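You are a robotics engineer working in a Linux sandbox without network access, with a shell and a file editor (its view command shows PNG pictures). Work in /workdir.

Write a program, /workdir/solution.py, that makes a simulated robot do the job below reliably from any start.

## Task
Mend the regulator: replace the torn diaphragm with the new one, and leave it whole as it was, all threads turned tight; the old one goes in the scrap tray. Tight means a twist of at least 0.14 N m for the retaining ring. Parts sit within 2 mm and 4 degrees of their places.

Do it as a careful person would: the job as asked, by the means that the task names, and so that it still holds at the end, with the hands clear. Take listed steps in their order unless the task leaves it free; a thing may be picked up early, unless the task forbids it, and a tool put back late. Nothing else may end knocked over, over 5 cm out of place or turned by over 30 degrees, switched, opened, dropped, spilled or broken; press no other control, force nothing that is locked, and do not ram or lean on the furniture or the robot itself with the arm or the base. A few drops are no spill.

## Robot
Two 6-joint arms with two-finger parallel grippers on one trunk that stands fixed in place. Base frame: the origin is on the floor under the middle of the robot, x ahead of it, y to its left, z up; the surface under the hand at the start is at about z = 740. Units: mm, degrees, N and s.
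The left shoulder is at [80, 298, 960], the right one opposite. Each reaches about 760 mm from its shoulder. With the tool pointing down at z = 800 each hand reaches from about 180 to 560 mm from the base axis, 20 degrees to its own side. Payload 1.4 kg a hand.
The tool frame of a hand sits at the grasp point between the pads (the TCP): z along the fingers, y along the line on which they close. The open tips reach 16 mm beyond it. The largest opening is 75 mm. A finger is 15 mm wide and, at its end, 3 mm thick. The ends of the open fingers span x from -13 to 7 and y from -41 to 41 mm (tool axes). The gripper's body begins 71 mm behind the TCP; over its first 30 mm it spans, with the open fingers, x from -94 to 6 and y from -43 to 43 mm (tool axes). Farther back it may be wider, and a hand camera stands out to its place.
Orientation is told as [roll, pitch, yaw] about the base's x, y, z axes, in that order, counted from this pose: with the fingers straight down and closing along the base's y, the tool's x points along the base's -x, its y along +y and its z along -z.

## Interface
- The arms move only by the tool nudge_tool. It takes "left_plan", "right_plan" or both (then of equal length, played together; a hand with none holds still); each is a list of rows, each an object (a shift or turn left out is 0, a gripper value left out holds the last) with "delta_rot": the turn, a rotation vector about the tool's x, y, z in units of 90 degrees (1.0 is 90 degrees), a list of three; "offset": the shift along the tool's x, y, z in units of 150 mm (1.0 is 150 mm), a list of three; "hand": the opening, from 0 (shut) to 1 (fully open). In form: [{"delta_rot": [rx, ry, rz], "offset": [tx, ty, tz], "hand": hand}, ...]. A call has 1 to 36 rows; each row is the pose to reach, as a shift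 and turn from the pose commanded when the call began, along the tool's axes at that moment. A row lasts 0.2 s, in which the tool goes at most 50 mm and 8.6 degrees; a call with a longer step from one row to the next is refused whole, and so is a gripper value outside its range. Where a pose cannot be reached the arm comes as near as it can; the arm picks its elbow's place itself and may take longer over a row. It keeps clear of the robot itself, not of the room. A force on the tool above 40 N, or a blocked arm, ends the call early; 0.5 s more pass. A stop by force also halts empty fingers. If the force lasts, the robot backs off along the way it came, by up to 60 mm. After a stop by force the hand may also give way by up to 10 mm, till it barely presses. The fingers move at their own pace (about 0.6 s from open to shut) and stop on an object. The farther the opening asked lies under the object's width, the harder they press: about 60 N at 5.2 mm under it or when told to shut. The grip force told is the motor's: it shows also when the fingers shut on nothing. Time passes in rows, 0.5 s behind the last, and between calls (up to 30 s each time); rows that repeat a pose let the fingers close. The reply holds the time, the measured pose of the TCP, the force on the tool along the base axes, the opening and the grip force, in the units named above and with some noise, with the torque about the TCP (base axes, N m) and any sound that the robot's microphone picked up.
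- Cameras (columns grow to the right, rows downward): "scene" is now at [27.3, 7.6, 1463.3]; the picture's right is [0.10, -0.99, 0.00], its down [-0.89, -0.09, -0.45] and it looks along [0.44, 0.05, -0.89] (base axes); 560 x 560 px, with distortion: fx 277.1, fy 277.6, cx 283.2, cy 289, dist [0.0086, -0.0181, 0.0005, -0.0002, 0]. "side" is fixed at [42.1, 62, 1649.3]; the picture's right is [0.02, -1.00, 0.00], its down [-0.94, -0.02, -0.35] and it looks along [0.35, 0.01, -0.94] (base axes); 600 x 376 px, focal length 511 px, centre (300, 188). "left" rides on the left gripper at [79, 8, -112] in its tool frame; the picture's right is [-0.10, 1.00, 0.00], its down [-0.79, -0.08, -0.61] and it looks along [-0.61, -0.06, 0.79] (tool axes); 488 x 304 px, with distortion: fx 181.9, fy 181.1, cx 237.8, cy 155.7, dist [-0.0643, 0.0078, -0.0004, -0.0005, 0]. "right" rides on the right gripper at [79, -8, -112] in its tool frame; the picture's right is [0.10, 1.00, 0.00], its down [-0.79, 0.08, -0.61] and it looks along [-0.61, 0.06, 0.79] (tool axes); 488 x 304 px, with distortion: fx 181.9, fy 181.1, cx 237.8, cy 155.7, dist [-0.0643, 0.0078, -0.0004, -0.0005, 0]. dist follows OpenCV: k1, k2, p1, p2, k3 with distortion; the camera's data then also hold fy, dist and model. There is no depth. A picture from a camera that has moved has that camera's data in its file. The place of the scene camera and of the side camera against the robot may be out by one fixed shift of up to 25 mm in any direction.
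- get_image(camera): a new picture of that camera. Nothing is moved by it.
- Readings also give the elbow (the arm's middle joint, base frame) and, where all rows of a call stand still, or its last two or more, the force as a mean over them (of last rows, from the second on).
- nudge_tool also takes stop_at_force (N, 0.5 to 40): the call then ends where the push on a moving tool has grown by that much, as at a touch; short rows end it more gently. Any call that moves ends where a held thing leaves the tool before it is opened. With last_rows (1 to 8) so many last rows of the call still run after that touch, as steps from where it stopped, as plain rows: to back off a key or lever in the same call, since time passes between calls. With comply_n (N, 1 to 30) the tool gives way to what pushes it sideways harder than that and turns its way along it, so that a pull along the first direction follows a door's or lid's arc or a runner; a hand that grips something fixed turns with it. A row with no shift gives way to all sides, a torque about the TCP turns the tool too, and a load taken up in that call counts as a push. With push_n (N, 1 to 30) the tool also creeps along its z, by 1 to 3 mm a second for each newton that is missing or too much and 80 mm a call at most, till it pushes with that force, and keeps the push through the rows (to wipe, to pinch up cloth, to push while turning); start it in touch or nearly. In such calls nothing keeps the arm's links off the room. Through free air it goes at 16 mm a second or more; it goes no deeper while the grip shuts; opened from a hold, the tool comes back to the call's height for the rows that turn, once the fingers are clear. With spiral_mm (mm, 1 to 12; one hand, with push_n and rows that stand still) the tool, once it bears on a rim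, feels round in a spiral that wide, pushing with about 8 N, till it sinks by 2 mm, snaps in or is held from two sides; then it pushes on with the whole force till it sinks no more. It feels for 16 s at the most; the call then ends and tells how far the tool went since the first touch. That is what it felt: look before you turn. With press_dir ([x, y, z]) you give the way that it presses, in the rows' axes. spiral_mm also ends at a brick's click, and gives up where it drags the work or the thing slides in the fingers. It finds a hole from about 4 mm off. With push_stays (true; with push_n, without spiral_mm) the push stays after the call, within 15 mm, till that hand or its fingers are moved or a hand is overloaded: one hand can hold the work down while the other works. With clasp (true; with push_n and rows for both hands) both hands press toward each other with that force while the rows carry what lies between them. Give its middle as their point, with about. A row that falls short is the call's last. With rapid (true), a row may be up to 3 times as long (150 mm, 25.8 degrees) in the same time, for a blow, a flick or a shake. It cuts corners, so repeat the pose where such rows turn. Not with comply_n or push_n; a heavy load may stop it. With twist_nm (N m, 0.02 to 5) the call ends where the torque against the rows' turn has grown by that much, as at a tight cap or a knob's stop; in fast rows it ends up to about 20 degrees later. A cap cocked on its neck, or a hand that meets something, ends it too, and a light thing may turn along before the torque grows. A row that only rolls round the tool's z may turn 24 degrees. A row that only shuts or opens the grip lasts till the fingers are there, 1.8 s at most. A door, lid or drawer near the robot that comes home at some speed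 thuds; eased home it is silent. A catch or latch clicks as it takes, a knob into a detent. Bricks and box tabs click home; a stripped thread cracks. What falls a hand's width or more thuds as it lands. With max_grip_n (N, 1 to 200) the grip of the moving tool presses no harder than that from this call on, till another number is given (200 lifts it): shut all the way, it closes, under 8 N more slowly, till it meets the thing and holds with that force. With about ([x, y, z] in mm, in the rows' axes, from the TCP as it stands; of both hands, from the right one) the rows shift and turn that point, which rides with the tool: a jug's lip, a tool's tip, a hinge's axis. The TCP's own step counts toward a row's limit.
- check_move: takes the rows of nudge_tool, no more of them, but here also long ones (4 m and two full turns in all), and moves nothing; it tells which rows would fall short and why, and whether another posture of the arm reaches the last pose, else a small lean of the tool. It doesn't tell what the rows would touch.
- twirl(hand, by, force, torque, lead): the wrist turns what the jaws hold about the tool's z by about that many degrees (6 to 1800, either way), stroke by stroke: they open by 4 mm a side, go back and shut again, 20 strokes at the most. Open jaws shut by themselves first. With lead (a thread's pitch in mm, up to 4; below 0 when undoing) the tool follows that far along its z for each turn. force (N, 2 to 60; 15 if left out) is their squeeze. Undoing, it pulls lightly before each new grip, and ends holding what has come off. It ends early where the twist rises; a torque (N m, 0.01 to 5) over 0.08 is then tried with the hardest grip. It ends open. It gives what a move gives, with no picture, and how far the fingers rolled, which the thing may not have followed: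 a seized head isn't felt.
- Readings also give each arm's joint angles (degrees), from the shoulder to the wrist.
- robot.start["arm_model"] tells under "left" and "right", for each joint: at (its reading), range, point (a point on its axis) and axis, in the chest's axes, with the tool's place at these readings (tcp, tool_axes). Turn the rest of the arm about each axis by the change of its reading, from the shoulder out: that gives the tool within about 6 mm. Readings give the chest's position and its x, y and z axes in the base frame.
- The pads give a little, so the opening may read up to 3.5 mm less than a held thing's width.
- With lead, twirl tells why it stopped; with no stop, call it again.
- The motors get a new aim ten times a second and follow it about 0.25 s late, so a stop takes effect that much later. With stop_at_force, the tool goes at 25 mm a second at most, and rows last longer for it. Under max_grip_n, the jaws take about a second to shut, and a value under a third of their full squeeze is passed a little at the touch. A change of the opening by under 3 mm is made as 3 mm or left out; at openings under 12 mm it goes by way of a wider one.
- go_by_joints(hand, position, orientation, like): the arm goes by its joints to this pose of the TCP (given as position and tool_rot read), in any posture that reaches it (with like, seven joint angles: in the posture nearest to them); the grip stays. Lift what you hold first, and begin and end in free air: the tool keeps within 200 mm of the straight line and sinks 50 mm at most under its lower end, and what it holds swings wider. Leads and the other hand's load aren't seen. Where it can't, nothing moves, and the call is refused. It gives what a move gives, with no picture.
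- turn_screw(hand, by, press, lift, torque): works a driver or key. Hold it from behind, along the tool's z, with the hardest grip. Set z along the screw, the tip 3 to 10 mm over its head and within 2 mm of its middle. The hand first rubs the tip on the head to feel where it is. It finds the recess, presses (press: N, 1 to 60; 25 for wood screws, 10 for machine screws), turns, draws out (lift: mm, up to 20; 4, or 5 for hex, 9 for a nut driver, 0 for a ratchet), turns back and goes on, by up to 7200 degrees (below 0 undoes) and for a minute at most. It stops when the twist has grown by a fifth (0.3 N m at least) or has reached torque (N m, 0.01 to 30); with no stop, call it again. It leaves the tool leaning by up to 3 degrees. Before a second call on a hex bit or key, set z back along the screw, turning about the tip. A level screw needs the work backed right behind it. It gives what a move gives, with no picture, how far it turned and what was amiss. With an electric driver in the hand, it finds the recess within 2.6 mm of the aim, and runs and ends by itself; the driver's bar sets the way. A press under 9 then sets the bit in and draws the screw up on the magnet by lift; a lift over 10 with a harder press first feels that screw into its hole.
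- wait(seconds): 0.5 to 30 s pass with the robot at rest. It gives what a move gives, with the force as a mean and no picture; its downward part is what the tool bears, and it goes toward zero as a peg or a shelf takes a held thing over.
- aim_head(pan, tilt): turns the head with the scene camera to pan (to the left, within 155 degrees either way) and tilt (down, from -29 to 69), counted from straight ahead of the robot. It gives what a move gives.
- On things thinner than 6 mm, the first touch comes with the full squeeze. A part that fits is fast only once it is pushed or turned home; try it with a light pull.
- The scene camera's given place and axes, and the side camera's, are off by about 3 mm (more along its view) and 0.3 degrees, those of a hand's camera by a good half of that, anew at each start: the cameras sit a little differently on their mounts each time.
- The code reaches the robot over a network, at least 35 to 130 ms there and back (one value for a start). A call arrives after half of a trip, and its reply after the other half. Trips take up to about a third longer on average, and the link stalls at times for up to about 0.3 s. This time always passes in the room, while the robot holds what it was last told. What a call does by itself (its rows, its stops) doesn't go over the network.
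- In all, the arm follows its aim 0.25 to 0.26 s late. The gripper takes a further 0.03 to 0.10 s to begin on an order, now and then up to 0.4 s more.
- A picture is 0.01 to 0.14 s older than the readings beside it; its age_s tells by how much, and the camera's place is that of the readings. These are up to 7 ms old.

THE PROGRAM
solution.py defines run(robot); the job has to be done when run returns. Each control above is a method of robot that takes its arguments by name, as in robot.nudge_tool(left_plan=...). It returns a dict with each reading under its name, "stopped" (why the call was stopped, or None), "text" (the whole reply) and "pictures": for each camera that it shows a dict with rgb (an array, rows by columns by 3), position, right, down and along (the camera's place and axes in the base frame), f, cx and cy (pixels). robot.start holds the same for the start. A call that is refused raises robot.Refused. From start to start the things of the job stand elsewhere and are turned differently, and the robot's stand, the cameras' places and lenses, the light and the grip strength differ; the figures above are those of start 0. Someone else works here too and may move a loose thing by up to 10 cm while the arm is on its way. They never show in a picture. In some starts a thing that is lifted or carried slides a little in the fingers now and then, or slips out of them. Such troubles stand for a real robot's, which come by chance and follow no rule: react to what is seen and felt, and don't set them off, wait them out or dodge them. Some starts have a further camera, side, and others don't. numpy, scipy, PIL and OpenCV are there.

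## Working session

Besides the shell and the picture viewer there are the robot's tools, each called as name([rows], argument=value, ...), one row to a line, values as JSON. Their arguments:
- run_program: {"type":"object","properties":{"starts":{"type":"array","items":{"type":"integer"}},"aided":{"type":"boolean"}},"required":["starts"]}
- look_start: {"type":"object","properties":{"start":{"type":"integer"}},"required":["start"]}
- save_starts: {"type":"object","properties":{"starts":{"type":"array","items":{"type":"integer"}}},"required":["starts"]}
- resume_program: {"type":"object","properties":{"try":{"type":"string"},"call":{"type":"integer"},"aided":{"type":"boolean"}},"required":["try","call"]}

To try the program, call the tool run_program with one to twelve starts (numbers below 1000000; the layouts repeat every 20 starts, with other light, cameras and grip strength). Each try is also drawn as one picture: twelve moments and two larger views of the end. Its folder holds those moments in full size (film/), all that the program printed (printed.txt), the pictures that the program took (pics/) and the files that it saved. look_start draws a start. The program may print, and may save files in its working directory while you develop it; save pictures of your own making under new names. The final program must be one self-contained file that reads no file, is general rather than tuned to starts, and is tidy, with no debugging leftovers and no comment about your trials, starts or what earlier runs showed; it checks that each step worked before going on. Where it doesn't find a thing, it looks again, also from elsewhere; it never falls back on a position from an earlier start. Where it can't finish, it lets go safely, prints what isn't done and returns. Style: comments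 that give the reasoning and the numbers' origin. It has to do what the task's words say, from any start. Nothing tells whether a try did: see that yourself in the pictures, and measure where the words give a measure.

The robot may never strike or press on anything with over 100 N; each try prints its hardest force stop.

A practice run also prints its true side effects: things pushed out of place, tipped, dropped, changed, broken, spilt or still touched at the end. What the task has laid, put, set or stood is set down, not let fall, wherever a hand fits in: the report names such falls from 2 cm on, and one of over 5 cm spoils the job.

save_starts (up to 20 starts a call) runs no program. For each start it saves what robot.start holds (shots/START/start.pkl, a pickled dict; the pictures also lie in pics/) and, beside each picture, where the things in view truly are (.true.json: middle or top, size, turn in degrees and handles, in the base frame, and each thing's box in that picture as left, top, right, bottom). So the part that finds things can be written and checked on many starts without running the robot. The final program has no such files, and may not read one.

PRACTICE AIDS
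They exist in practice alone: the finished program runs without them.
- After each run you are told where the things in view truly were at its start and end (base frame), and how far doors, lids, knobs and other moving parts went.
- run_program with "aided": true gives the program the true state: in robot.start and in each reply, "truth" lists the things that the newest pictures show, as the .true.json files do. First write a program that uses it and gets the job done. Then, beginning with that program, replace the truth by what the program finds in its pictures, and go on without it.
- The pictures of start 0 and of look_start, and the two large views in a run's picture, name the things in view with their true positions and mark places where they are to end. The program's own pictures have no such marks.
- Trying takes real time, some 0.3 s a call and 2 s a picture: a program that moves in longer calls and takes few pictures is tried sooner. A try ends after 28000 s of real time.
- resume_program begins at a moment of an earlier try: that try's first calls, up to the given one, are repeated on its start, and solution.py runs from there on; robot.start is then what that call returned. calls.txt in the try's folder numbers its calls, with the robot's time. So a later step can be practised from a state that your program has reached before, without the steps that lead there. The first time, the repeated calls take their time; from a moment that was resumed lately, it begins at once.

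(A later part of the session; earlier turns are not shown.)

```bash
cd /workdir; cat build.sh; wc -l src/*; cat src/a_head.py src/b_things.py src/c_view.py
```

```text
#!/bin/sh
cd /workdir/src; cat a_head.py b_things.py c_view.py d_parts.py e_arm.py f_job.py "$@" > ../solution.py; cd ..; python -c "import ast;ast.parse(open('solution.py').read())" && wc -l solution.py
   61 src/a_head.py
   25 src/b_things.py
  187 src/c_view.py
  266 src/d_parts.py
  256 src/e_arm.py
  454 src/f_job.py
   85 src/z_aid.py
    9 src/z_break.py
   20 src/z_drop.py
   12 src/z_eng.py
   27 src/z_seat.py
   20 src/z_settle.py
   37 src/z_truth.py
 1459 total
"""Mend the regulator: ring off, cover out, torn diaphragm to the scrap tray,
new diaphragm in, cover in, ring on and tight.

The arms' readings are off by degrees and the parts fit within a millimetre, so
every hand picture also corrects a model of the arm: the mat's edges tell where
the camera is, the fingers' outline how it sits on the hand.  All places are in
the frame that the mat defines.  Units: mm, degrees, N, N m.
"""
from collections import namedtuple
from operator import itemgetter

import cv2
import numpy as np
from scipy.ndimage import gaussian_filter1d, uniform_filter1d
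from scipy.spatial.transform import Rotation

UP = np.array([0., 0., 1.])


class Trouble(Exception):
    """A step cannot be finished."""


class Slipped(Trouble):
    """The part is no longer in the fingers."""


def rot(vector):
    return cv2.Rodrigues(np.radians(np.asarray(vector, float)))[0]


def rotvec(matrix):
    return np.degrees(Rotation.from_matrix(matrix).as_rotvec())


def heading(yaw):
    return rot(yaw * UP)[:, 0]


def wrap(angle, near=0):
    return (angle - near + 180) % 360 - 180 + near


def level(point, z):
    return np.array([point[0], point[1], z], float)


def apart(a, b):
    return np.linalg.norm((np.asarray(a) - b)[..., :2], axis=-1)


def down(yaw, lean):
    """Tool axes with the fingers down, their tips leaning out toward yaw."""
    return rot(yaw * UP) @ np.diag([-1., 1., -1.]) @ rot([0, -lean, 0])


def yaw_of(R):
    """The yaw of a tool or a thing, from its y axis, which stays level."""
    return np.degrees(np.arctan2(-R[0, 1], R[1, 1]))


# ---------------------------------------------------------------- the things
# Sizes as measured in the cameras' pictures; heights count from a thing's foot.

MAT_Z = 751.
MAT_HALF = np.array([138.2, 278.2])
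STAND_Z = 765.                      # top of the post that the new diaphragm lies on
TRAY_FLOOR_Z, TRAY_RIM_Z = 755., 779.
NECK_Z = 787.                       # top of the case's threaded neck
PITCH = 1.5                         # the ring comes off after 2.5 turns
THREAD_DEGREES = 900.

# grip: height of the grip point; width: what the jaws read on the part;
# squeeze: N; seat: z of its foot when it is laid in or on the case.
Part = namedtuple('Part', 'radius height grip opening width squeeze seat')
PARTS = {
    'ring': Part(29.5, 14, 10.3, 75, 57.5, 200, 778 + PITCH * THREAD_DEGREES / 360),
    'cover': Part(23, 21, 14, 45, 27.2, 30, 782),
    'old': Part(23, 13, 11.5, 30, 10.3, 30, 779),
    'new': Part(23, 13, 11.5, 30, 10.3, 30, 779),
}
RING_TIGHT_Z = 778.
TITLES = {'ring': 'retaining ring', 'cover': 'purge cover', 'old': 'torn diaphragm', 'new': 'new diaphragm',
          'case': 'regulator', 'tray': 'scrap tray'}


# -------------------------------------------------------------------- pictures

class View:
    """A picture with its camera's lens and pose (t, R)."""

    def __init__(self, picture):
        self.rgb = np.asarray(picture['rgb'], np.float32)
        self.f = np.array([picture['f'], picture.get('fy', picture['f'])])
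        self.c = np.array([picture['cx'], picture['cy']]) - .5
        self.dist = np.asarray(picture.get('dist', np.zeros(5)), float)
        self.t = np.array(picture['position'], float)
        axes = np.array([picture['right'], picture['down'], picture['along']], float)
        self.R = Rotation.from_matrix(axes.T).as_matrix()
        self.like = None            # see likeness()

    def project(self, points, t=None, R=None):
        c = (np.asarray(points, float) - (self.t if t is None else t)) @ (self.R if R is None else R)
        depth = np.maximum(c[..., 2], 1e-3)
        x, y = c[..., 0] / depth, c[..., 1] / depth
        k1, k2, p1, p2, k3 = self.dist
        r2 = x * x + y * y
        near = r2 < 4               # the lens polynomial folds back far outside the picture
        r2 = np.minimum(r2, 4)
        gain = 1 + r2 * (k1 + r2 * (k2 + r2 * k3))
        u = x * gain + near * (2 * p1 * x * y + p2 * (r2 + 2 * x * x))
        v = y * gain + near * (2 * p2 * x * y + p1 * (r2 + 2 * y * y))
        return np.stack([u, v], -1) * self.f + self.c

    def inside(self, uv, margin=1):
        return ((uv >= margin) & (uv <= np.array(self.rgb.shape[1::-1]) - 1 - margin)).all(-1)

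    def colours(self, uv):
        grid = np.clip(uv, -1e4, 1e4).astype(np.float32).reshape(len(uv), -1, 2)
        found = cv2.remap(self.rgb, grid[..., 0], grid[..., 1], cv2.INTER_LINEAR)
        return found.reshape(uv.shape[:-1] + (3,))


def blueness(colour):
    return np.log((colour[..., 2] + 4) / (colour[..., 0] + 4))


def peak(slope, steps, allowed=True):
    """Per row of slope: the step of its highest allowed peak, and that peak's height."""
    left, middle, right = slope[:, :-2], slope[:, 1:-1], slope[:, 2:]
    allowed = np.broadcast_to(allowed, slope.shape)[:, 1:-1]
    height = np.where(allowed & (middle >= left) & (middle >= right), middle, 0)
    at = np.arange(len(slope)), height.argmax(1)
    shift = (left[at] - right[at]) / np.minimum(left[at] - 2 * middle[at] + right[at], -1e-9)
    return steps[at[1] + 1] + .5 * np.clip(shift, -1, 1) * (steps[1] - steps[0]), height[at]


def grid(centre, half, step):
    """Points on a level square round the centre."""
    steps = np.arange(-round(half / step), round(half / step) + 1) * step
    return centre + np.stack(np.meshgrid(steps, steps, 0, indexing='ij'), -1)[:, :, 0]


class Mat:
    """The blue mat that the job lies on."""

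    def __init__(self, centre, yaw):
        self.centre, self.yaw, self.axes = level(centre, MAT_Z), yaw, rot(yaw * UP).T[:2]

    def points(self, xy):
        return self.centre + xy @ self.axes

    def margin(self, points):
        """How far inside the mat's outline the points lie."""
        return (MAT_HALF - abs((points - self.centre) @ self.axes.T)).min(-1)


def mat_colour(view, mat):
    shares = np.stack(np.meshgrid(np.linspace(-.8, .8, 15), np.linspace(-.9, .9, 31)), -1).reshape(-1, 2)
    uv = view.project(mat.points(shares * MAT_HALF))
    seen = view.colours(uv)[view.inside(uv)]
    if len(seen) < 5:
        raise Trouble('the mat is not in view')
    return np.median(seen[seen[:, 1] >= .6 * np.percentile(seen[:, 1], 85)], 0)


def mat_edges(view, mat, reach):
    """Points of the mat's outline, where they are seen, the edge's normal there, and a weight."""
    corners = mat.points(MAT_HALF * np.array([[1, 1], [-1, 1], [-1, -1], [1, -1], [1, 1]]))
    sides = [np.linspace(a, b, int(np.linalg.norm(b - a) / 5) + 1)[2:-2] for a, b in zip(corners, corners[1:])]
    points, along = np.vstack(sides), np.vstack([np.gradient(side, axis=0) for side in sides]) / 25
    uv = view.project(points)
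    tangent = view.project(points + along) - uv
    length = np.linalg.norm(tangent, axis=1) + 1e-9
    tangent /= length[:, None]
    normal = np.c_[-tangent[:, 1], tangent[:, 0]]
    normal *= np.sign(((view.project(points + np.cross(along, UP)) - uv) * normal).sum(1))[:, None]
    steps = np.arange(-reach - 6, reach + 6.01, .5)
    line = uv[:, None] + steps[:, None] * normal[:, None]
    colour = sum(view.colours(line + k * tangent[:, None]) for k in (-1, 0, 1)) / 3
    # The mat is bluer than the table by about 0.27 and about as bright.
    blue = mat_colour(view, mat)
    smooth = uniform_filter1d(colour, 7, axis=1)
    inner, outer = smooth[:, :-12], smooth[:, 12:]
    drop, shown = blueness(inner) - blueness(outer), view.inside(line, 2)
    allowed = ((abs(blueness(inner) - blueness(blue)) < .13) & (drop > .11) & (drop < .65)
               & (outer[..., 1] > .6 * inner[..., 1]) & (outer[..., 1] < 1.7 * inner[..., 1])
               & (inner[..., 1] > .3 * blue[1]) & shown[:, :-12] & shown[:, 12:] & (abs(steps[6:-6]) <= reach))
    slope = -np.gradient(gaussian_filter1d(blueness(colour), 2, axis=1), axis=1)[:, 6:-6]
    offset, height = peak(slope, steps[6:-6], allowed)
    seen = uv + (offset[:, None] - .4) * normal     # the board's side draws the edge out by 0.4 px
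    weight = np.minimum(1, length * 25 / 3)         # points under 3 px apart repeat each other
    return [a[height > 0] for a in (points, seen, normal, weight)]


# A finger's outline as the hand camera sees it (tool frame, y from the pad):
# the outer edge from root to tip, then the pad's edge from tip to root.
FINGER = [np.c_[[6.5] * 10, [23.4, 19.55, 16.2, 12.8, 9.46, 6.95, 5.5, 4.63, 3.7, 3.],
                [-50, -40, -32, -24, -16, -8, 0, 5, 10, 14]],
          np.c_[[4.67, .11, -3.59, -7.05, -11.53, -18.19, -23.24, -30.63, -38.86], [0] * 9,
                [14.97, 15.05, 14.9, 12.11, 7.38, -.68, -9.83, -21.8, -33.16]]]


def finger_edges(view, tcp, R, width, reach):
    """As mat_edges, for the dark fingers' outline; the points are in the tool frame."""
    found, steps = [], np.arange(-reach, reach + .01, .25)
    for side in (1, -1):
        for outline in FINGER:
            points = (outline + [0, width / 2, 0]) * [1, side, 1]
            uv = view.project(tcp + points @ R.T)
            tangent = np.gradient(uv, axis=0)
            normal = side * np.c_[-tangent[:, 1], tangent[:, 0]] / np.linalg.norm(tangent, axis=1)[:, None]
            grey = view.colours(uv[:, None] + steps[:, None] * normal[:, None]).mean(2)
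            offset, height = peak(np.gradient(gaussian_filter1d(grey, 2, axis=1), axis=1), steps)
            good = (height > 3) & (abs(offset) < reach - .6) & (grey[:, 0] < 110)
            found.append([a[good] for a in (points, uv + offset[:, None] * normal, normal, np.full(len(uv), .5))])
    return [np.concatenate(a) for a in zip(*found)]


def robust(residual, scale):
    """Least-squares weights that forget points lying more than about scale off."""
    return 1 / (1 + (residual / scale) ** 2) ** 2 / scale ** 2


def jacobian(function, size):
    """The function's value at zero and its derivatives there."""
    value = function(np.zeros(size))
    return value, np.stack([(function(step * 1e-3) - value) / 1e-3 for step in np.eye(size)], 1)


def misfit(view, points, seen, normal):
    """How far the points lie off their edges (px), and how that changes with the camera's shift and turn."""
    return jacobian(lambda d: ((view.project(points, view.t + d[:3], rot(d[3:]) @ view.R) - seen) * normal).sum(1), 6)


def align(view, mat):
    """Correct the head camera's pose by the mat's outline; returns how many of its points fit."""
    change, certainty = np.zeros(6), np.diag(1 / np.square([20, 20, 15, .4, .4, 2]))
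    for reach in (12, 5, 3):
        points, seen, normal, weight = mat_edges(view, mat, reach)
        for scale in np.repeat([reach / 1.5, reach / 3, reach / 6], 2):
            residual, A = misfit(view, points, seen, normal)
            w = weight * robust(residual, scale)
            step = -np.linalg.solve(A.T @ (A * w[:, None]) + certainty, A.T @ (w * residual) + certainty @ change)
            change, view.t, view.R = change + step, view.t + step[:3], rot(step[3:]) @ view.R
    return int((abs(residual) < .7).sum())


def find_mat(view):
    """The mat in a head picture: a rectangle of its size that is bluer than what surrounds it."""
    points = grid(np.array([420, 0, MAT_Z]), 600, 4)
    uv = view.project(points)
    colour, near = view.colours(uv), (abs(points[..., 0] - 420) < 300) & (abs(points[..., 1]) < 480) & view.inside(uv)
    if not near.any():
        return None
    bright = view.inside(uv) & (colour[..., 1] > .65 * np.median(colour[near][:, 1]))
    # The mat fills about a quarter of what is within reach, the table most of the rest.
    table, blue = np.percentile(blueness(colour[near & bright]), (45, 88))
    vote = (np.clip(2 * (blueness(colour) - table) / max(blue - table, .05) - 1, -1, 1) * bright).astype(np.float32)
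    best = (0, None)
    for yaw in range(-44, 46, 2):
        margin = Mat(np.zeros(3), yaw).margin(grid(np.zeros(3), 320, 4))
        score = cv2.filter2D(vote, -1, (np.clip(margin / 4, -1, 1) * (abs(margin) < 30)).astype(np.float32)) * near
        if score.max() > best[0]:
            best = score.max(), Mat(points.reshape(-1, 3)[score.argmax()], yaw)
    t, R, mat = view.t, view.R, best[1]
    if mat is None or align(view, mat) < 60:
        return None
    # Seen from the corrected camera the mat lies right; carry both back to where the head stands.
    back = rotvec(R @ view.R.T)[2]
    mat = Mat(t + rot(back * UP) @ (mat.centre - view.t), mat.yaw + back)
    view.t, view.R = level(t, view.t[2]), rot(back * UP) @ view.R
    return mat
```

```bash
cd /workdir; cat src/d_parts.py
```

```text
# ------------------------------------------------------------ finding the parts

MAT, BLACK, YELLOW, BLUE, TAN, GREY, RED, MIRROR = range(8)
# Per material: log(red / green), log(blue / green) and log(green), each less the mat's, which
# takes out the camera's cast and exposure; then the spreads of these three over many cameras.
COLOURS = np.float32([[-.015, 0, -.2, .045, .04, .35], [.1, .02, -1.65, .12, .09, .3], [.37, -1.5, -.35, .08, .45, .45],
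                      [-.5, .4, -.55, .17, .1, .45], [.32, -.39, -.3, .07, .09, .35],
                      [.145, -.04, -.25, .045, .045, .38], [1.25, -.13, -1, .3, .1, .45]])

# Each thing as a few cylinders: material of the end face and of the wall, bore and outer
# radius, extent along the axis, and for the case's side tubes the bearing of that axis.
Piece = namedtuple('Piece', 'face wall bore radius start end bearing', defaults=[None])
BOSS = [Piece(GREY, GREY, 0, 12.9, 3.2, 3.4), Piece(GREY, GREY, 0, 5.8, 3.4, 13.2)]
SHAPES = {
    'ring': [Piece(GREY, MIRROR, 26.4, 29.3, 0, 11), Piece(GREY, MIRROR, 19.4, 29.1, 11, 13.6)],
    'cover': [Piece(YELLOW, YELLOW, 0, 24.6, 2.7, 5.8), Piece(YELLOW, YELLOW, 0, 13.8, 5.8, 20.1)],
    'old': [Piece(TAN, TAN, 0, 23.3, -.5, 3.3)] + BOSS,
    'new': [Piece(BLUE, BLUE, 0, 23.3, -.5, 3.3)] + BOSS,
    'case': [Piece(BLACK, BLACK, 0, 28.9, 2, 25.3), Piece(BLACK, BLACK, 23.65, 25.8, 25.3, 35.4),
             Piece(BLACK, BLACK, 0, 14.5, 24, 63, 180), Piece(BLACK, BLACK, 0, 11, 24, 44, 90),
             Piece(MIRROR, MIRROR, 0, 9, 24, 48, -90)],
    'tray': [Piece(RED, RED, 0, 53, 0, 4), Piece(RED, RED, 49, 53, 4, 28)],     # its box, taken as round
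}
TUBE_Z = 13.5
Thing = namedtuple('Thing', 'pieces foot R')
Match = namedtuple('Match', 'score thing values material visible')
SHIFT, RISE, TILT, SPIN = np.eye(6)[:2], np.eye(6)[2:3], 3 * np.eye(6)[3:5], 2 * np.eye(6)[5:]
SEEN = .4                           # least contrast; a thing in plain view has 0.55 to 0.9
ASKEW_Z = (765., 778., 791.)        # a part that has caught on something is within 7 mm of one of these


def cast(eye, points, things):
    """The material that the eye sees toward each point, and how far off, in units of that way."""
    material, depth = np.full(points.shape[:-1], MAT), np.full(points.shape[:-1], np.inf)
    for thing in things:
        for piece in thing.pieces:
            origin, R = thing.foot, thing.R
            if piece.bearing is not None:
                origin, R = origin + TUBE_Z * R[:, 2], R @ rot(piece.bearing * UP) @ rot([0, 90, 0])
            o, d = (eye - origin) @ R, (points - eye) @ R + 1e-9
            ends = (piece.start - o[2]) / d[..., 2], (piece.end - o[2]) / d[..., 2]
            across = d[..., 0] ** 2 + d[..., 1] ** 2
            closest = -(d[..., :2] @ o[:2]) / across
            hole, half = (np.sqrt(np.maximum(0, closest ** 2 + (r * r - o[:2] @ o[:2]) / across))
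                          for r in (piece.bore, piece.radius))
            enter = np.maximum(np.minimum(*ends), closest - half)
            enter = np.where(abs(enter - closest) < hole, closest + hole, enter)
            hit = enter < np.minimum(np.minimum(np.maximum(*ends), closest + half), depth)
            material[hit] = np.where(enter == np.minimum(*ends), piece.face, piece.wall)[hit]
            depth[hit] = enter[hit]
    return material, depth


def likeness(view, mat, hand=None):
    """Per pixel and material, how much the pixel looks like it; zero on the hand (TCP, axes, opening)."""
    log = np.log((cv2.GaussianBlur(view.rgb, (0, 0), .5) + 4) / (mat_colour(view, mat) + 4))
    tone = np.dstack([log[..., 0] - log[..., 1], log[..., 2] - log[..., 1], log[..., 1]])
    like = np.dstack([(1 + (((tone - row[:3]) / row[3:]) ** 2).sum(2) / 4) ** -4 for row in COLOURS])
    like /= like.sum(2, keepdims=True) + .003
    # Polished walls mostly mirror the mat.
    like = np.dstack([like, like[..., MAT] + .6 * (like[..., BLACK] + like[..., GREY])])
    if hand:
        tcp, R, width = hand
        finger = np.vstack(FINGER + [[[-50, 0, -50], [-50, 24, -60]]]) + [0, width / 2, 0]
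        body = np.array([[x, y, z] for x in (-50, 10) for y in (-60, 60) for z in (-64, -130)])
        hidden = np.zeros(like.shape[:2], np.uint8)
        for points in (finger, finger * [1, -1, 1], body):
            cv2.fillConvexPoly(hidden, cv2.convexHull(view.project(tcp + points @ R.T).round().astype(np.int32)), 1)
        like[cv2.dilate(hidden, np.ones((3, 3))) > 0] = 0
    return like


def sample(view, points):
    uv = np.clip(view.project(points), -1e4, 1e4).astype(np.float32)
    return np.dstack([cv2.remap(view.like[..., k:k + 4], uv, None, cv2.INTER_LINEAR) for k in (0, 4)])


def frame(view, thing):
    """The middle and half width of a level square that holds the thing's picture, with a border."""
    top = max(piece.end for piece in thing.pieces if piece.bearing is None)
    radius = max(piece.radius if piece.bearing is None else piece.end for piece in thing.pieces)
    middle = thing.foot + top / 2 * thing.R[:, 2]
    return middle, radius + 7 + top / 2 * min(2, apart(middle, view.t) / max(view.t[2] - middle[2], 1))


def search(view, poses, reach, mat, held=()):
    """Of a thing in these poses, each shifted by up to reach, the one whose materials stand out best."""
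    middle, half = frame(view, poses[0])
    half, reach, step = 2 * round(half / 2), 2 * round(reach / 2), 2
    points, feet = grid(middle, half + reach, step), grid(poses[0].foot, reach, step)
    like = sample(view, points)
    like[np.isfinite(cast(view.t, points, held)[1]) | (like.sum(2) == 0)] = .3      # what is hidden may be anything
    found = []
    for thing in poses:
        material = cast(view.t, grid(middle, half, step), [thing])[0]
        # The leaflet beyond the mat shows the same parts.
        score = np.where(mat.margin(feet) < -20, -9., 0)
        for m in {m for m in np.unique(material) if (material == m).mean() > .01} - {MAT, MIRROR}:
            pattern = np.where(material == m, 1 / (material == m).sum(), -1 / (material != m).sum())
            score += cv2.matchTemplate(np.float32(like[..., m]), np.float32(pattern), cv2.TM_CCORR)
        found.append((score.max(), thing._replace(foot=feet.reshape(-1, 3)[score.argmax()])))
    return max(found, key=itemgetter(0))[1]


def refine(views, guesses, others, steps):
    """Nudge the guesses by ever smaller steps (shifts in mm, turns in degrees) while the match improves.

    Returns the best and its contrast: how much more it shows its own colour than its
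    surroundings do, from 0 to 1, and less if over half of it is hidden.
    """
    frames = [frame(view, guesses[0]) for view in views]
    grids = [grid(middle, half, half / 55) for middle, half in frames]
    like = np.vstack([sample(view, points).reshape(-1, 8) for view, points in zip(views, grids)])

    def render(things):
        casts = [cast(view.t, points.reshape(-1, 3), things) for view, points in zip(views, grids)]
        return map(np.concatenate, zip(*casts))

    def match(thing):
        material, own = render([thing])
        values = like[np.arange(len(like)), np.where(own < depth, material, behind)]
        return Match(values.sum(), thing, values, material, own < depth)

    def descend(best):
        for size in (2, 1, .5, .25):
            for _ in range(4):
                before = best
                for step in np.r_[steps, -steps] * size:
                    pieces, foot, R = best.thing
                    best = max(best, match(Thing(pieces, foot + step[:3], rot(step[3:]) @ R)), key=score)
                if best is before:
                    break
        return best

    score, (behind, depth) = itemgetter(0), render(others)
    _, thing, values, material, visible = max((descend(match(guess)) for guess in guesses), key=score)
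    colour, shown = thing.pieces[0].face, like.sum(1) > .05
    own, round_it = shown & visible & (material == colour), shown & ~visible & (behind != colour)
    if not (own.any() and round_it.any()):
        return thing, 0
    return thing, (values[own].mean() - like[round_it, colour].mean()) * min(1, 2 * own.sum() / (material == colour).sum())


def tilt(thing):
    return np.degrees(np.arccos(min(1, thing.R[2, 2])))


def toward(view, point, z):
    """Where the line of sight through the point comes to this height."""
    return view.t + (point - view.t) * (z - view.t[2]) / (point[2] - view.t[2])


def is_bare(view, spot, held):
    """Whether nothing lies on the mat round this spot, as far as it shows."""
    points = grid(spot, 24, 3)
    like = sample(view, points)[np.isinf(cast(view.t, points, held)[1])]
    return like[:, MAT].sum() >= .7 * like[:, :MIRROR].sum()


class Bench:
    """Where the things are, as last seen."""

    def __init__(self, mat):
        self.mat = mat
        self.things = {name: Thing(SHAPES[name], level(mat.centre, z), np.eye(3))
                       for name, z in (('case', MAT_Z), ('tray', MAT_Z), ('new', STAND_Z))}
        self.home = None                        # the case as it stood before the hands touched it
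        self.stand = None                       # where the new diaphragm's post is
        self.stack = ['old', 'cover', 'ring']   # the parts that sit home in the case, from the bottom up
        self.undone = 0.                        # degrees by which the ring is short of tight
        self.rests = {'new': 'stand'}           # what each other part lies on; None if held or lost

    def place(self, name):
        if name not in self.stack:
            return self.things[name].foot
        turns = np.clip(self.undone, 0, THREAD_DEGREES) / 360
        return level(self.place('case'), RING_TIGHT_Z + PITCH * turns if name == 'ring' else PARTS[name].seat)

    def thing(self, name):
        if name != 'case':
            return self.things[name]
        lifts = {part: self.place(part)[2] - MAT_Z for part in self.stack}
        return self.things['case']._replace(pieces=SHAPES['case'] + [
            piece._replace(start=piece.start + lift, end=piece.end + lift)
            for part, lift in lifts.items() for piece in SHAPES[part]])

    def near(self, point, but=None):
        return [self.thing(name) for name in self.things
                if name != but and self.rests.get(name, True) and apart(self.place(name), point) < 130]

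    def case_yaw(self):
        return yaw_of(self.things['case'].R)

    def top(self):
        """The height that a carried part has to clear."""
        return max([NECK_Z] + [self.place(name)[2] + PARTS[name].height
                               for name in PARTS if self.lies_on(name) in ('case', 'askew')])

    def lies_on(self, name):
        return 'case' if name in self.stack else self.rests.get(name)

    def loosen(self, name, foot):
        """Note that a part has left its place, and is thought to be here."""
        if name in self.stack:
            self.stack.remove(name)
        self.things[name], self.rests[name] = Thing(SHAPES[name], foot, np.eye(3)), None

    def join(self, name):
        """Note that a part sits home."""
        del self.things[name], self.rests[name]
        self.stack.append(name)
        self.undone = THREAD_DEGREES

    def supports(self, view, foot):
        """By height, what a part seen toward this point may lie on; its size in the picture then decides."""
        if self.stand is None:
            return {STAND_Z: 'stand'}
        found = dict.fromkeys(ASKEW_Z, 'askew')
        if apart(toward(view, foot, STAND_Z), self.stand) < 15:
            found[STAND_Z] = 'stand'
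        # The tray's floor is too near the mat to tell them apart by height.
        in_tray = apart(toward(view, foot, TRAY_FLOOR_Z), self.place('tray')) < 45
        return {**found, **({TRAY_FLOOR_Z: 'tray'} if in_tray else {MAT_Z: 'mat'})}

    def observe(self, view, name, reach, held=()):
        """Look for a thing within reach of where it was; tells whether it is there."""
        name = 'case' if name in self.stack else name
        found = last = self.thing(name)
        for within in (reach, 10):              # the second time as seen from the right direction
            yaws = range(0, 360, 15) if name == 'case' else [0]
            found = search(view, [found._replace(R=rot(yaw * UP)) for yaw in yaws], within, self.mat, held)
        others = list(held) + self.near(found.foot, but=name)
        if name == 'case':
            found, contrast = refine([view], [found, last], others, np.r_[SHIFT, SPIN])
            if contrast > SEEN and apart(found.foot, last.foot) > 30:
                self.home = None                # the hands shift it less: someone else has put it here
        elif name == 'tray':
            found, contrast = refine([view], [found], others, 2 * SHIFT)
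        else:
            supports = self.supports(view, found.foot)
            guesses = [found._replace(foot=toward(view, found.foot, z)) for z in supports]
            found, contrast = refine([view], guesses, others, SHIFT)
            if contrast > SEEN:
                self.rests[name] = supports[round(found.foot[2])]
        if contrast > SEEN:
            self.things[name] = found
        return contrast > SEEN

    def sits_home(self, view, name, foot):
        """Whether a part seen toward this point lies in its seat: one on the rim is seen off centre and tilted."""
        thing = Thing(SHAPES[name], toward(view, foot, PARTS[name].seat), np.eye(3))
        if apart(thing.foot, self.place('case')) > 25 or not self.observe(view, 'case', 10, [thing]):
            return False
        flat, contrast = refine([view], [thing], [self.thing('case')], SHIFT)
        tilted = refine([view], [flat], [self.thing('case')], np.r_[SHIFT, TILT])[0]
        return contrast > SEEN and apart(flat.foot, self.place('case')) < 2.5 and tilt(tilted) < 12

    def triangulate(self, views, name):
        """Find the height and tilt of a part that lies askew; tells whether it is fit to be taken."""
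        thing = self.things[name]
        guesses = [thing._replace(R=rot(30 * heading(yaw))) for yaw in (0, 90, 180, 270)]
        thing, contrast = refine(views, guesses, self.near(thing.foot, but=name), np.r_[SHIFT, RISE, TILT])
        self.things[name] = thing
        return contrast > SEEN and tilt(thing) < 60
```

```bash
cd /workdir; cat src/e_arm.py
```

```text
# --------------------------------------------------------------------- the arms

JOINTS = [0, 1, 3, 4, 5, 6]                             # the third reading is no joint
PLAY = np.array([.13, .39, .23, .23, .1, .19])          # degrees by which friction holds a joint back
STIFFNESS = np.array([75., 75, 75, 10, 10, 10])         # N m per radian, from pressing with known bends
MID_POSTURE = np.array([0., 45, 85, 35, 90, 0])
GRIP_POINT = np.array([.5, 0, 12])                      # between the pads, 4 mm from their tips
# The arm's errors and their likely sizes: joint zeros, their drift with posture, a part that is
# new in each posture, the arm's place against the mat, and the camera's shift and turn on the hand.
ZERO, DRIFT, LOCAL, BASE, MOUNT, TURN = (slice(a, b) for a, b in
                                         ((0, 6), (6, 12), (12, 18), (18, 21), (21, 24), (24, 27)))
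SPREAD = np.r_[[2.5] * 6, [.7] * 6, [.12] * 6, [15, 15, 2], [1.7, 1, 2], [.2] * 3]


class Arm:
    """One arm, told to move its true grip point; it learns its errors from each picture."""

    def __init__(self, job, side):
        self.job, self.side = job, side
        model = job.reading['arm_model'][side]
        chest, axes = np.array(job.reading['chest position']), np.array(job.reading['chest axes']).T
        self.q0 = np.array(model['at'])[JOINTS]
        self.range = np.array(model['range'])[JOINTS]
        self.points = np.array(model['point'])[JOINTS] @ axes.T + chest
        self.axes = np.array(model['axis'])[JOINTS] @ axes.T
        self.axes /= np.linalg.norm(self.axes, axis=1)[:, None]
        self.tcp = axes @ model['tcp'] + chest
        self.tool = Rotation.from_matrix(axes @ np.array(model['tool_axes']).T).as_matrix()
        self.forget()
        self.start_from_reading()

    def forget(self):
        self.errors, self.covariance, self.calibrated = np.zeros(27), np.diag(SPREAD ** 2), False
        self.q_seen, self.edges = self.q0, 0        # the posture of the last picture, and its edge points that fitted

    def read(self, name):
        return np.array(self.job.reading[self.side + '_' + name], float)

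    @property
    def q(self):
        return self.read('joint angles')[JOINTS]

    def chain(self, q):
        """TCP, tool axes, and each joint's point and axis, as the robot reckons them."""
        R, t, points, axes = np.eye(3), np.zeros(3), [], []
        for axis, point, angle in zip(self.axes, self.points, q - self.q0):
            points.append(R @ point + t)
            axes.append(R @ axis)
            turn = rot(axis * angle)
            t, R = t + R @ (point - turn @ point), R @ turn
        return R @ self.tcp + t, R @ self.tool, np.array(points), np.array(axes)

    def true_chain(self, q):
        e = self.errors
        tcp, R, points, axes = self.chain(q + e[ZERO] + e[DRIFT] * np.radians(q - MID_POSTURE) + e[LOCAL])
        return tcp + e[BASE], R, points + e[BASE], axes

    def corrected(self, place, axes):
        """A frame on the hand, as read, carried over to where it truly is."""
        (tcp, R), (true_tcp, true_R) = self.chain(self.q)[:2], self.true_chain(self.q)[:2]
        return true_tcp + true_R @ R.T @ (place - tcp), true_R @ R.T @ axes

    def read_pose(self):
        turn = Rotation.from_euler('xyz', self.read('tool_rot'), degrees=True).as_matrix()
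        return self.read('position'), turn @ down(0, 0)

    def pose(self):
        return self.corrected(*self.read_pose())

    def at(self):
        """The true grip point and tool axes."""
        tcp, R = self.pose()
        return tcp + R @ GRIP_POINT, R

    def aimed(self):
        tcp, R = self.true_chain(self.aim)[:2]
        return tcp + R @ GRIP_POINT, R

    def solve(self, point, R, q):
        """Joint readings near q that bring the grip point to this pose, and whether they do."""
        for _ in range(20):
            tcp, now, points, axes = self.true_chain(q)
            miss = np.r_[point - R @ GRIP_POINT - tcp, rotvec(R @ now.T)]
            if abs(miss).max() < .02:
                break
            J = np.r_[np.radians(np.cross(axes, tcp - points)).T, axes.T]
            step = np.linalg.solve(J.T @ J + 1e-3 * np.eye(6), J.T @ miss)
            q = q + step * min(1, 25 / abs(step).max())
        return q, abs(miss).max() < .5

    def bearing(self, point):
        """The yaw at which the wrist stands straight over this point."""
        way = point - self.points[0]
        return np.degrees(np.arctan2(way[1], way[0]))

    def can_reach(self, point, yaw, lean):
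        R = down(yaw, lean)
        q, solved = self.solve(point, R, np.r_[self.axes[0, 2] * self.bearing(point), MID_POSTURE[1:]])
        camera = point + R @ [79, 0, -124]
        # Keep the elbow bent, all joints off their stops, and the camera off the robot's own plate.
        return (solved and q[2] > 32 and (q > self.range[:, 0] + 4).all() and (q < self.range[:, 1] - 4).all()
                and (camera[0] > 195 or camera[2] > 925))

    # Moving.  Rows count from the last command, so that is kept here; it leads
    # the aim by the joints' play and by the bend that gives the wanted push.

    def start_from_reading(self):
        self.command, self.aim = self.read_pose(), self.solve(*self.at(), self.q)[0]
        self.lead, self.bias, self.push = np.zeros(6), np.zeros(6), 0

    def follow(self, path, hold=0):
        """Run through (grip point, tool axes, downward push) and rest for hold rows."""
        (tcp0, R0), rows = self.command, []
        aim, lead, touching = self.aim, self.lead, self.push > 0 or path[-1][2] > 0
        for point, R, push in path:
            q, solved = self.solve(point, R, aim)
            if not solved:
                raise Trouble('the %s hand does not reach' % self.side)
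            aim, lead = q, np.clip(lead + 2 * (q - aim), -PLAY, PLAY)
            points, axes = self.true_chain(q)[2:]
            J = np.r_[np.cross(axes, point - points).T, axes.T]
            # The first newtons come from aiming straight down, 2 mm each, as there may be no touch
            # yet.  The rest come from the joint bends that give a force with no sideways part.
            light = min(push, 3)
            bend = np.linalg.solve(J, [0, 0, -2 * light, 0, 0, 0]) - J[2] * (push - light) / 1000 / STIFFNESS
            tcp, R = self.chain(q + lead + self.bias + np.degrees(bend))[:2]
            rows.append({'offset': list(R0.T @ (tcp - tcp0) / 150), 'delta_rot': list(rotvec(R0.T @ R) / 90)})
        turns = np.diff([[0, 0, 0]] + [row['delta_rot'] for row in rows], axis=0)
        stopped = self.job.call('nudge_tool', **{self.side + '_plan': rows + rows[-1:] * hold},
                                rapid=bool(np.linalg.norm(turns, axis=1).max() > 8 / 90))
        self.command, self.aim, self.lead, self.push = (tcp, R), aim, lead, push
        self.check(stopped)
        if not touching:
            self.bias = self.bias + .4 * np.clip(self.lag(), -1, 1)

    def lag(self):
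        """How far each joint is short of its aim."""
        return self.aim - self.solve(*self.at(), self.q)[0]

    def check(self, stopped):
        if stopped:
            self.start_from_reading()       # a stop sets the command to the measured pose
            raise (Slipped if 'left the tool' in stopped else Trouble)(stopped)

    def move(self, point, R, push=0, step=25, turn_step=16, hold=0):
        """A straight move, in rows of at most step mm and turn_step degrees."""
        (start, R0), push0 = self.aimed(), self.push
        # The yaw is taken the way round that the wrist can go: through the arm's own bearing.
        yaw0, yaw = wrap(yaw_of(R0), self.bearing(start)), wrap(yaw_of(R), self.bearing(point))
        tilt = rotvec(R0.T @ rot((yaw0 - yaw) * UP) @ R)
        count = int(np.ceil(max(1, np.linalg.norm(point - start) / step, abs(push - push0) / 6,
                                (abs(yaw - yaw0) + np.linalg.norm(tilt)) / turn_step)))
        path = [(start + (point - start) * s, rot((yaw - yaw0) * s * UP) @ R0 @ rot(tilt * s),
                 push0 + (push - push0) * s) for s in np.arange(1, count + 1) / count]
        for first in range(0, count, 32):
            self.follow(path[first:first + 32], hold)

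    def settle(self, point, R, step):
        """Move, then correct for what friction has kept back."""
        for _ in range(10):
            self.move(point, R, step=step)
            miss = self.at()[0] - point
            if np.hypot(*miss[:2]) < .8 and abs(miss[2]) < 1.2:
                break
            self.lead = np.clip(self.lead + 3 * self.lag(), -PLAY, PLAY)

    def relax(self):
        """Stop pushing, and stay where the hand is."""
        point, R = self.aimed()
        self.move(level(point, self.at()[0][2] + .15 * self.push), R)   # links give 0.15 mm per N, unread
        self.move(*self.at())

    def jaws(self, opening, squeeze=200):
        """Open or shut; returns the width reached."""
        for _ in range(4):
            width = self.read('width')
            if abs(width - opening) < 1.5:
                break
            self.check(self.job.call('nudge_tool', **{self.side + '_plan': [{'hand': opening / 75}]},
                                     max_grip_n=squeeze))
            if abs(self.read('width') - width) < .5 or self.read('grasp_force') > .8 * min(squeeze, 50):
                break
        return self.read('width')

    def park(self):
        """Up and out to its own side, clear of the work and of the head camera's view."""
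        point, R = self.aimed()
        if point[2] < 850:
            self.move(level(point, 860), R)
        self.move(np.array([300, 370 * np.sign(self.points[0, 1]), 950]), down(0, 0), step=35)

    # Seeing.

    def place_camera(self, view, given):
        """Set the view's pose from the arm's errors; returns its derivatives by them."""
        t, R = self.corrected(*given)
        _, tool, points, axes = self.true_chain(self.q)
        view.t, view.R = t + tool @ self.errors[MOUNT], rot(tool @ self.errors[TURN]) @ R
        J = np.zeros((6, 27))
        J[:, ZERO] = J[:, LOCAL] = np.r_[np.radians(np.cross(axes, view.t - points)).T, axes.T]
        J[:, DRIFT] = J[:, ZERO] * np.radians(self.q - MID_POSTURE)
        J[:3, BASE], J[:3, MOUNT], J[3:, TURN] = np.eye(3), tool, tool
        return J

    def learn(self, view, given, find_edges, reaches, on_hand):
        """One step of an iterated Kalman filter, with edges sought ever closer."""
        prior, certainty = self.errors, np.linalg.inv(self.covariance)
        for reach in reaches:
            J = self.place_camera(view, given)
            points, seen, normal, weight = find_edges(reach)
            for scale in np.repeat([reach / 1.5, reach / 3, reach / 6], 2):
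                tcp, R = self.pose()
                residual, A = misfit(view, tcp + points @ R.T if on_hand else points, seen, normal)
                A = A @ J
                if on_hand:
                    A[:, :MOUNT.start] = 0      # the fingers move with the camera
                w = .6 * weight * robust(residual, scale)
                H = A.T @ (A * w[:, None]) + certainty
                self.errors = self.errors - np.linalg.solve(H, A.T @ (w * residual) + certainty @ (self.errors - prior))
                J = self.place_camera(view, given)
        self.covariance = np.linalg.inv(H)
        return int((abs(residual) < .7).sum())

    def look(self, fingers=False):
        """A picture with its true camera pose."""
        view = self.job.picture(self.side)
        given = view.t, view.R
        kept = np.ones(27)
        kept[LOCAL] = np.exp(-abs(self.q - self.q_seen).max() / 15)
        self.q_seen, self.errors = self.q, self.errors * kept
        self.covariance = self.covariance * np.outer(kept, kept) + np.diag(SPREAD ** 2 * (1 - kept ** 2))
        if fingers:
            self.learn(view, given, lambda reach: finger_edges(view, *self.pose(), self.read('width'), reach),
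                       (9, 5, 3), True)
        J = self.place_camera(view, given)
        doubt = np.sqrt(np.diag(J @ self.covariance @ J.T)[3:].max())
        mat = self.job.bench.mat
        self.edges = self.learn(view, given, lambda reach: mat_edges(view, mat, reach),
                                (48, 16, 6, 3) if doubt > 1.2 else (10, 4, 3), False)
        view.like = likeness(view, mat, self.pose() + (self.read('width'),))
        return view

    def calibrate(self, centre):
        """Four pictures from well above the work, with the wrist turned differently."""
        yaw = self.bearing(centre)
        centre = self.points[0] + heading(yaw) * np.clip(apart(centre, self.points[0]), 380, 470)
        for back, z, turn, opening in ((50, 910, 0, 75), (50, 870, 40, 30), (50, 870, -40, 30), (0, 840, 0, 75)):
            self.move(level(centre - back * heading(yaw), z), down(yaw + turn, 13), step=35)
            self.jaws(opening)
            self.look(fingers=True)
        if self.edges < 30:
            self.forget()
            raise Trouble("the %s hand's camera does not find the mat's edges" % self.side)
        self.calibrated = True
```

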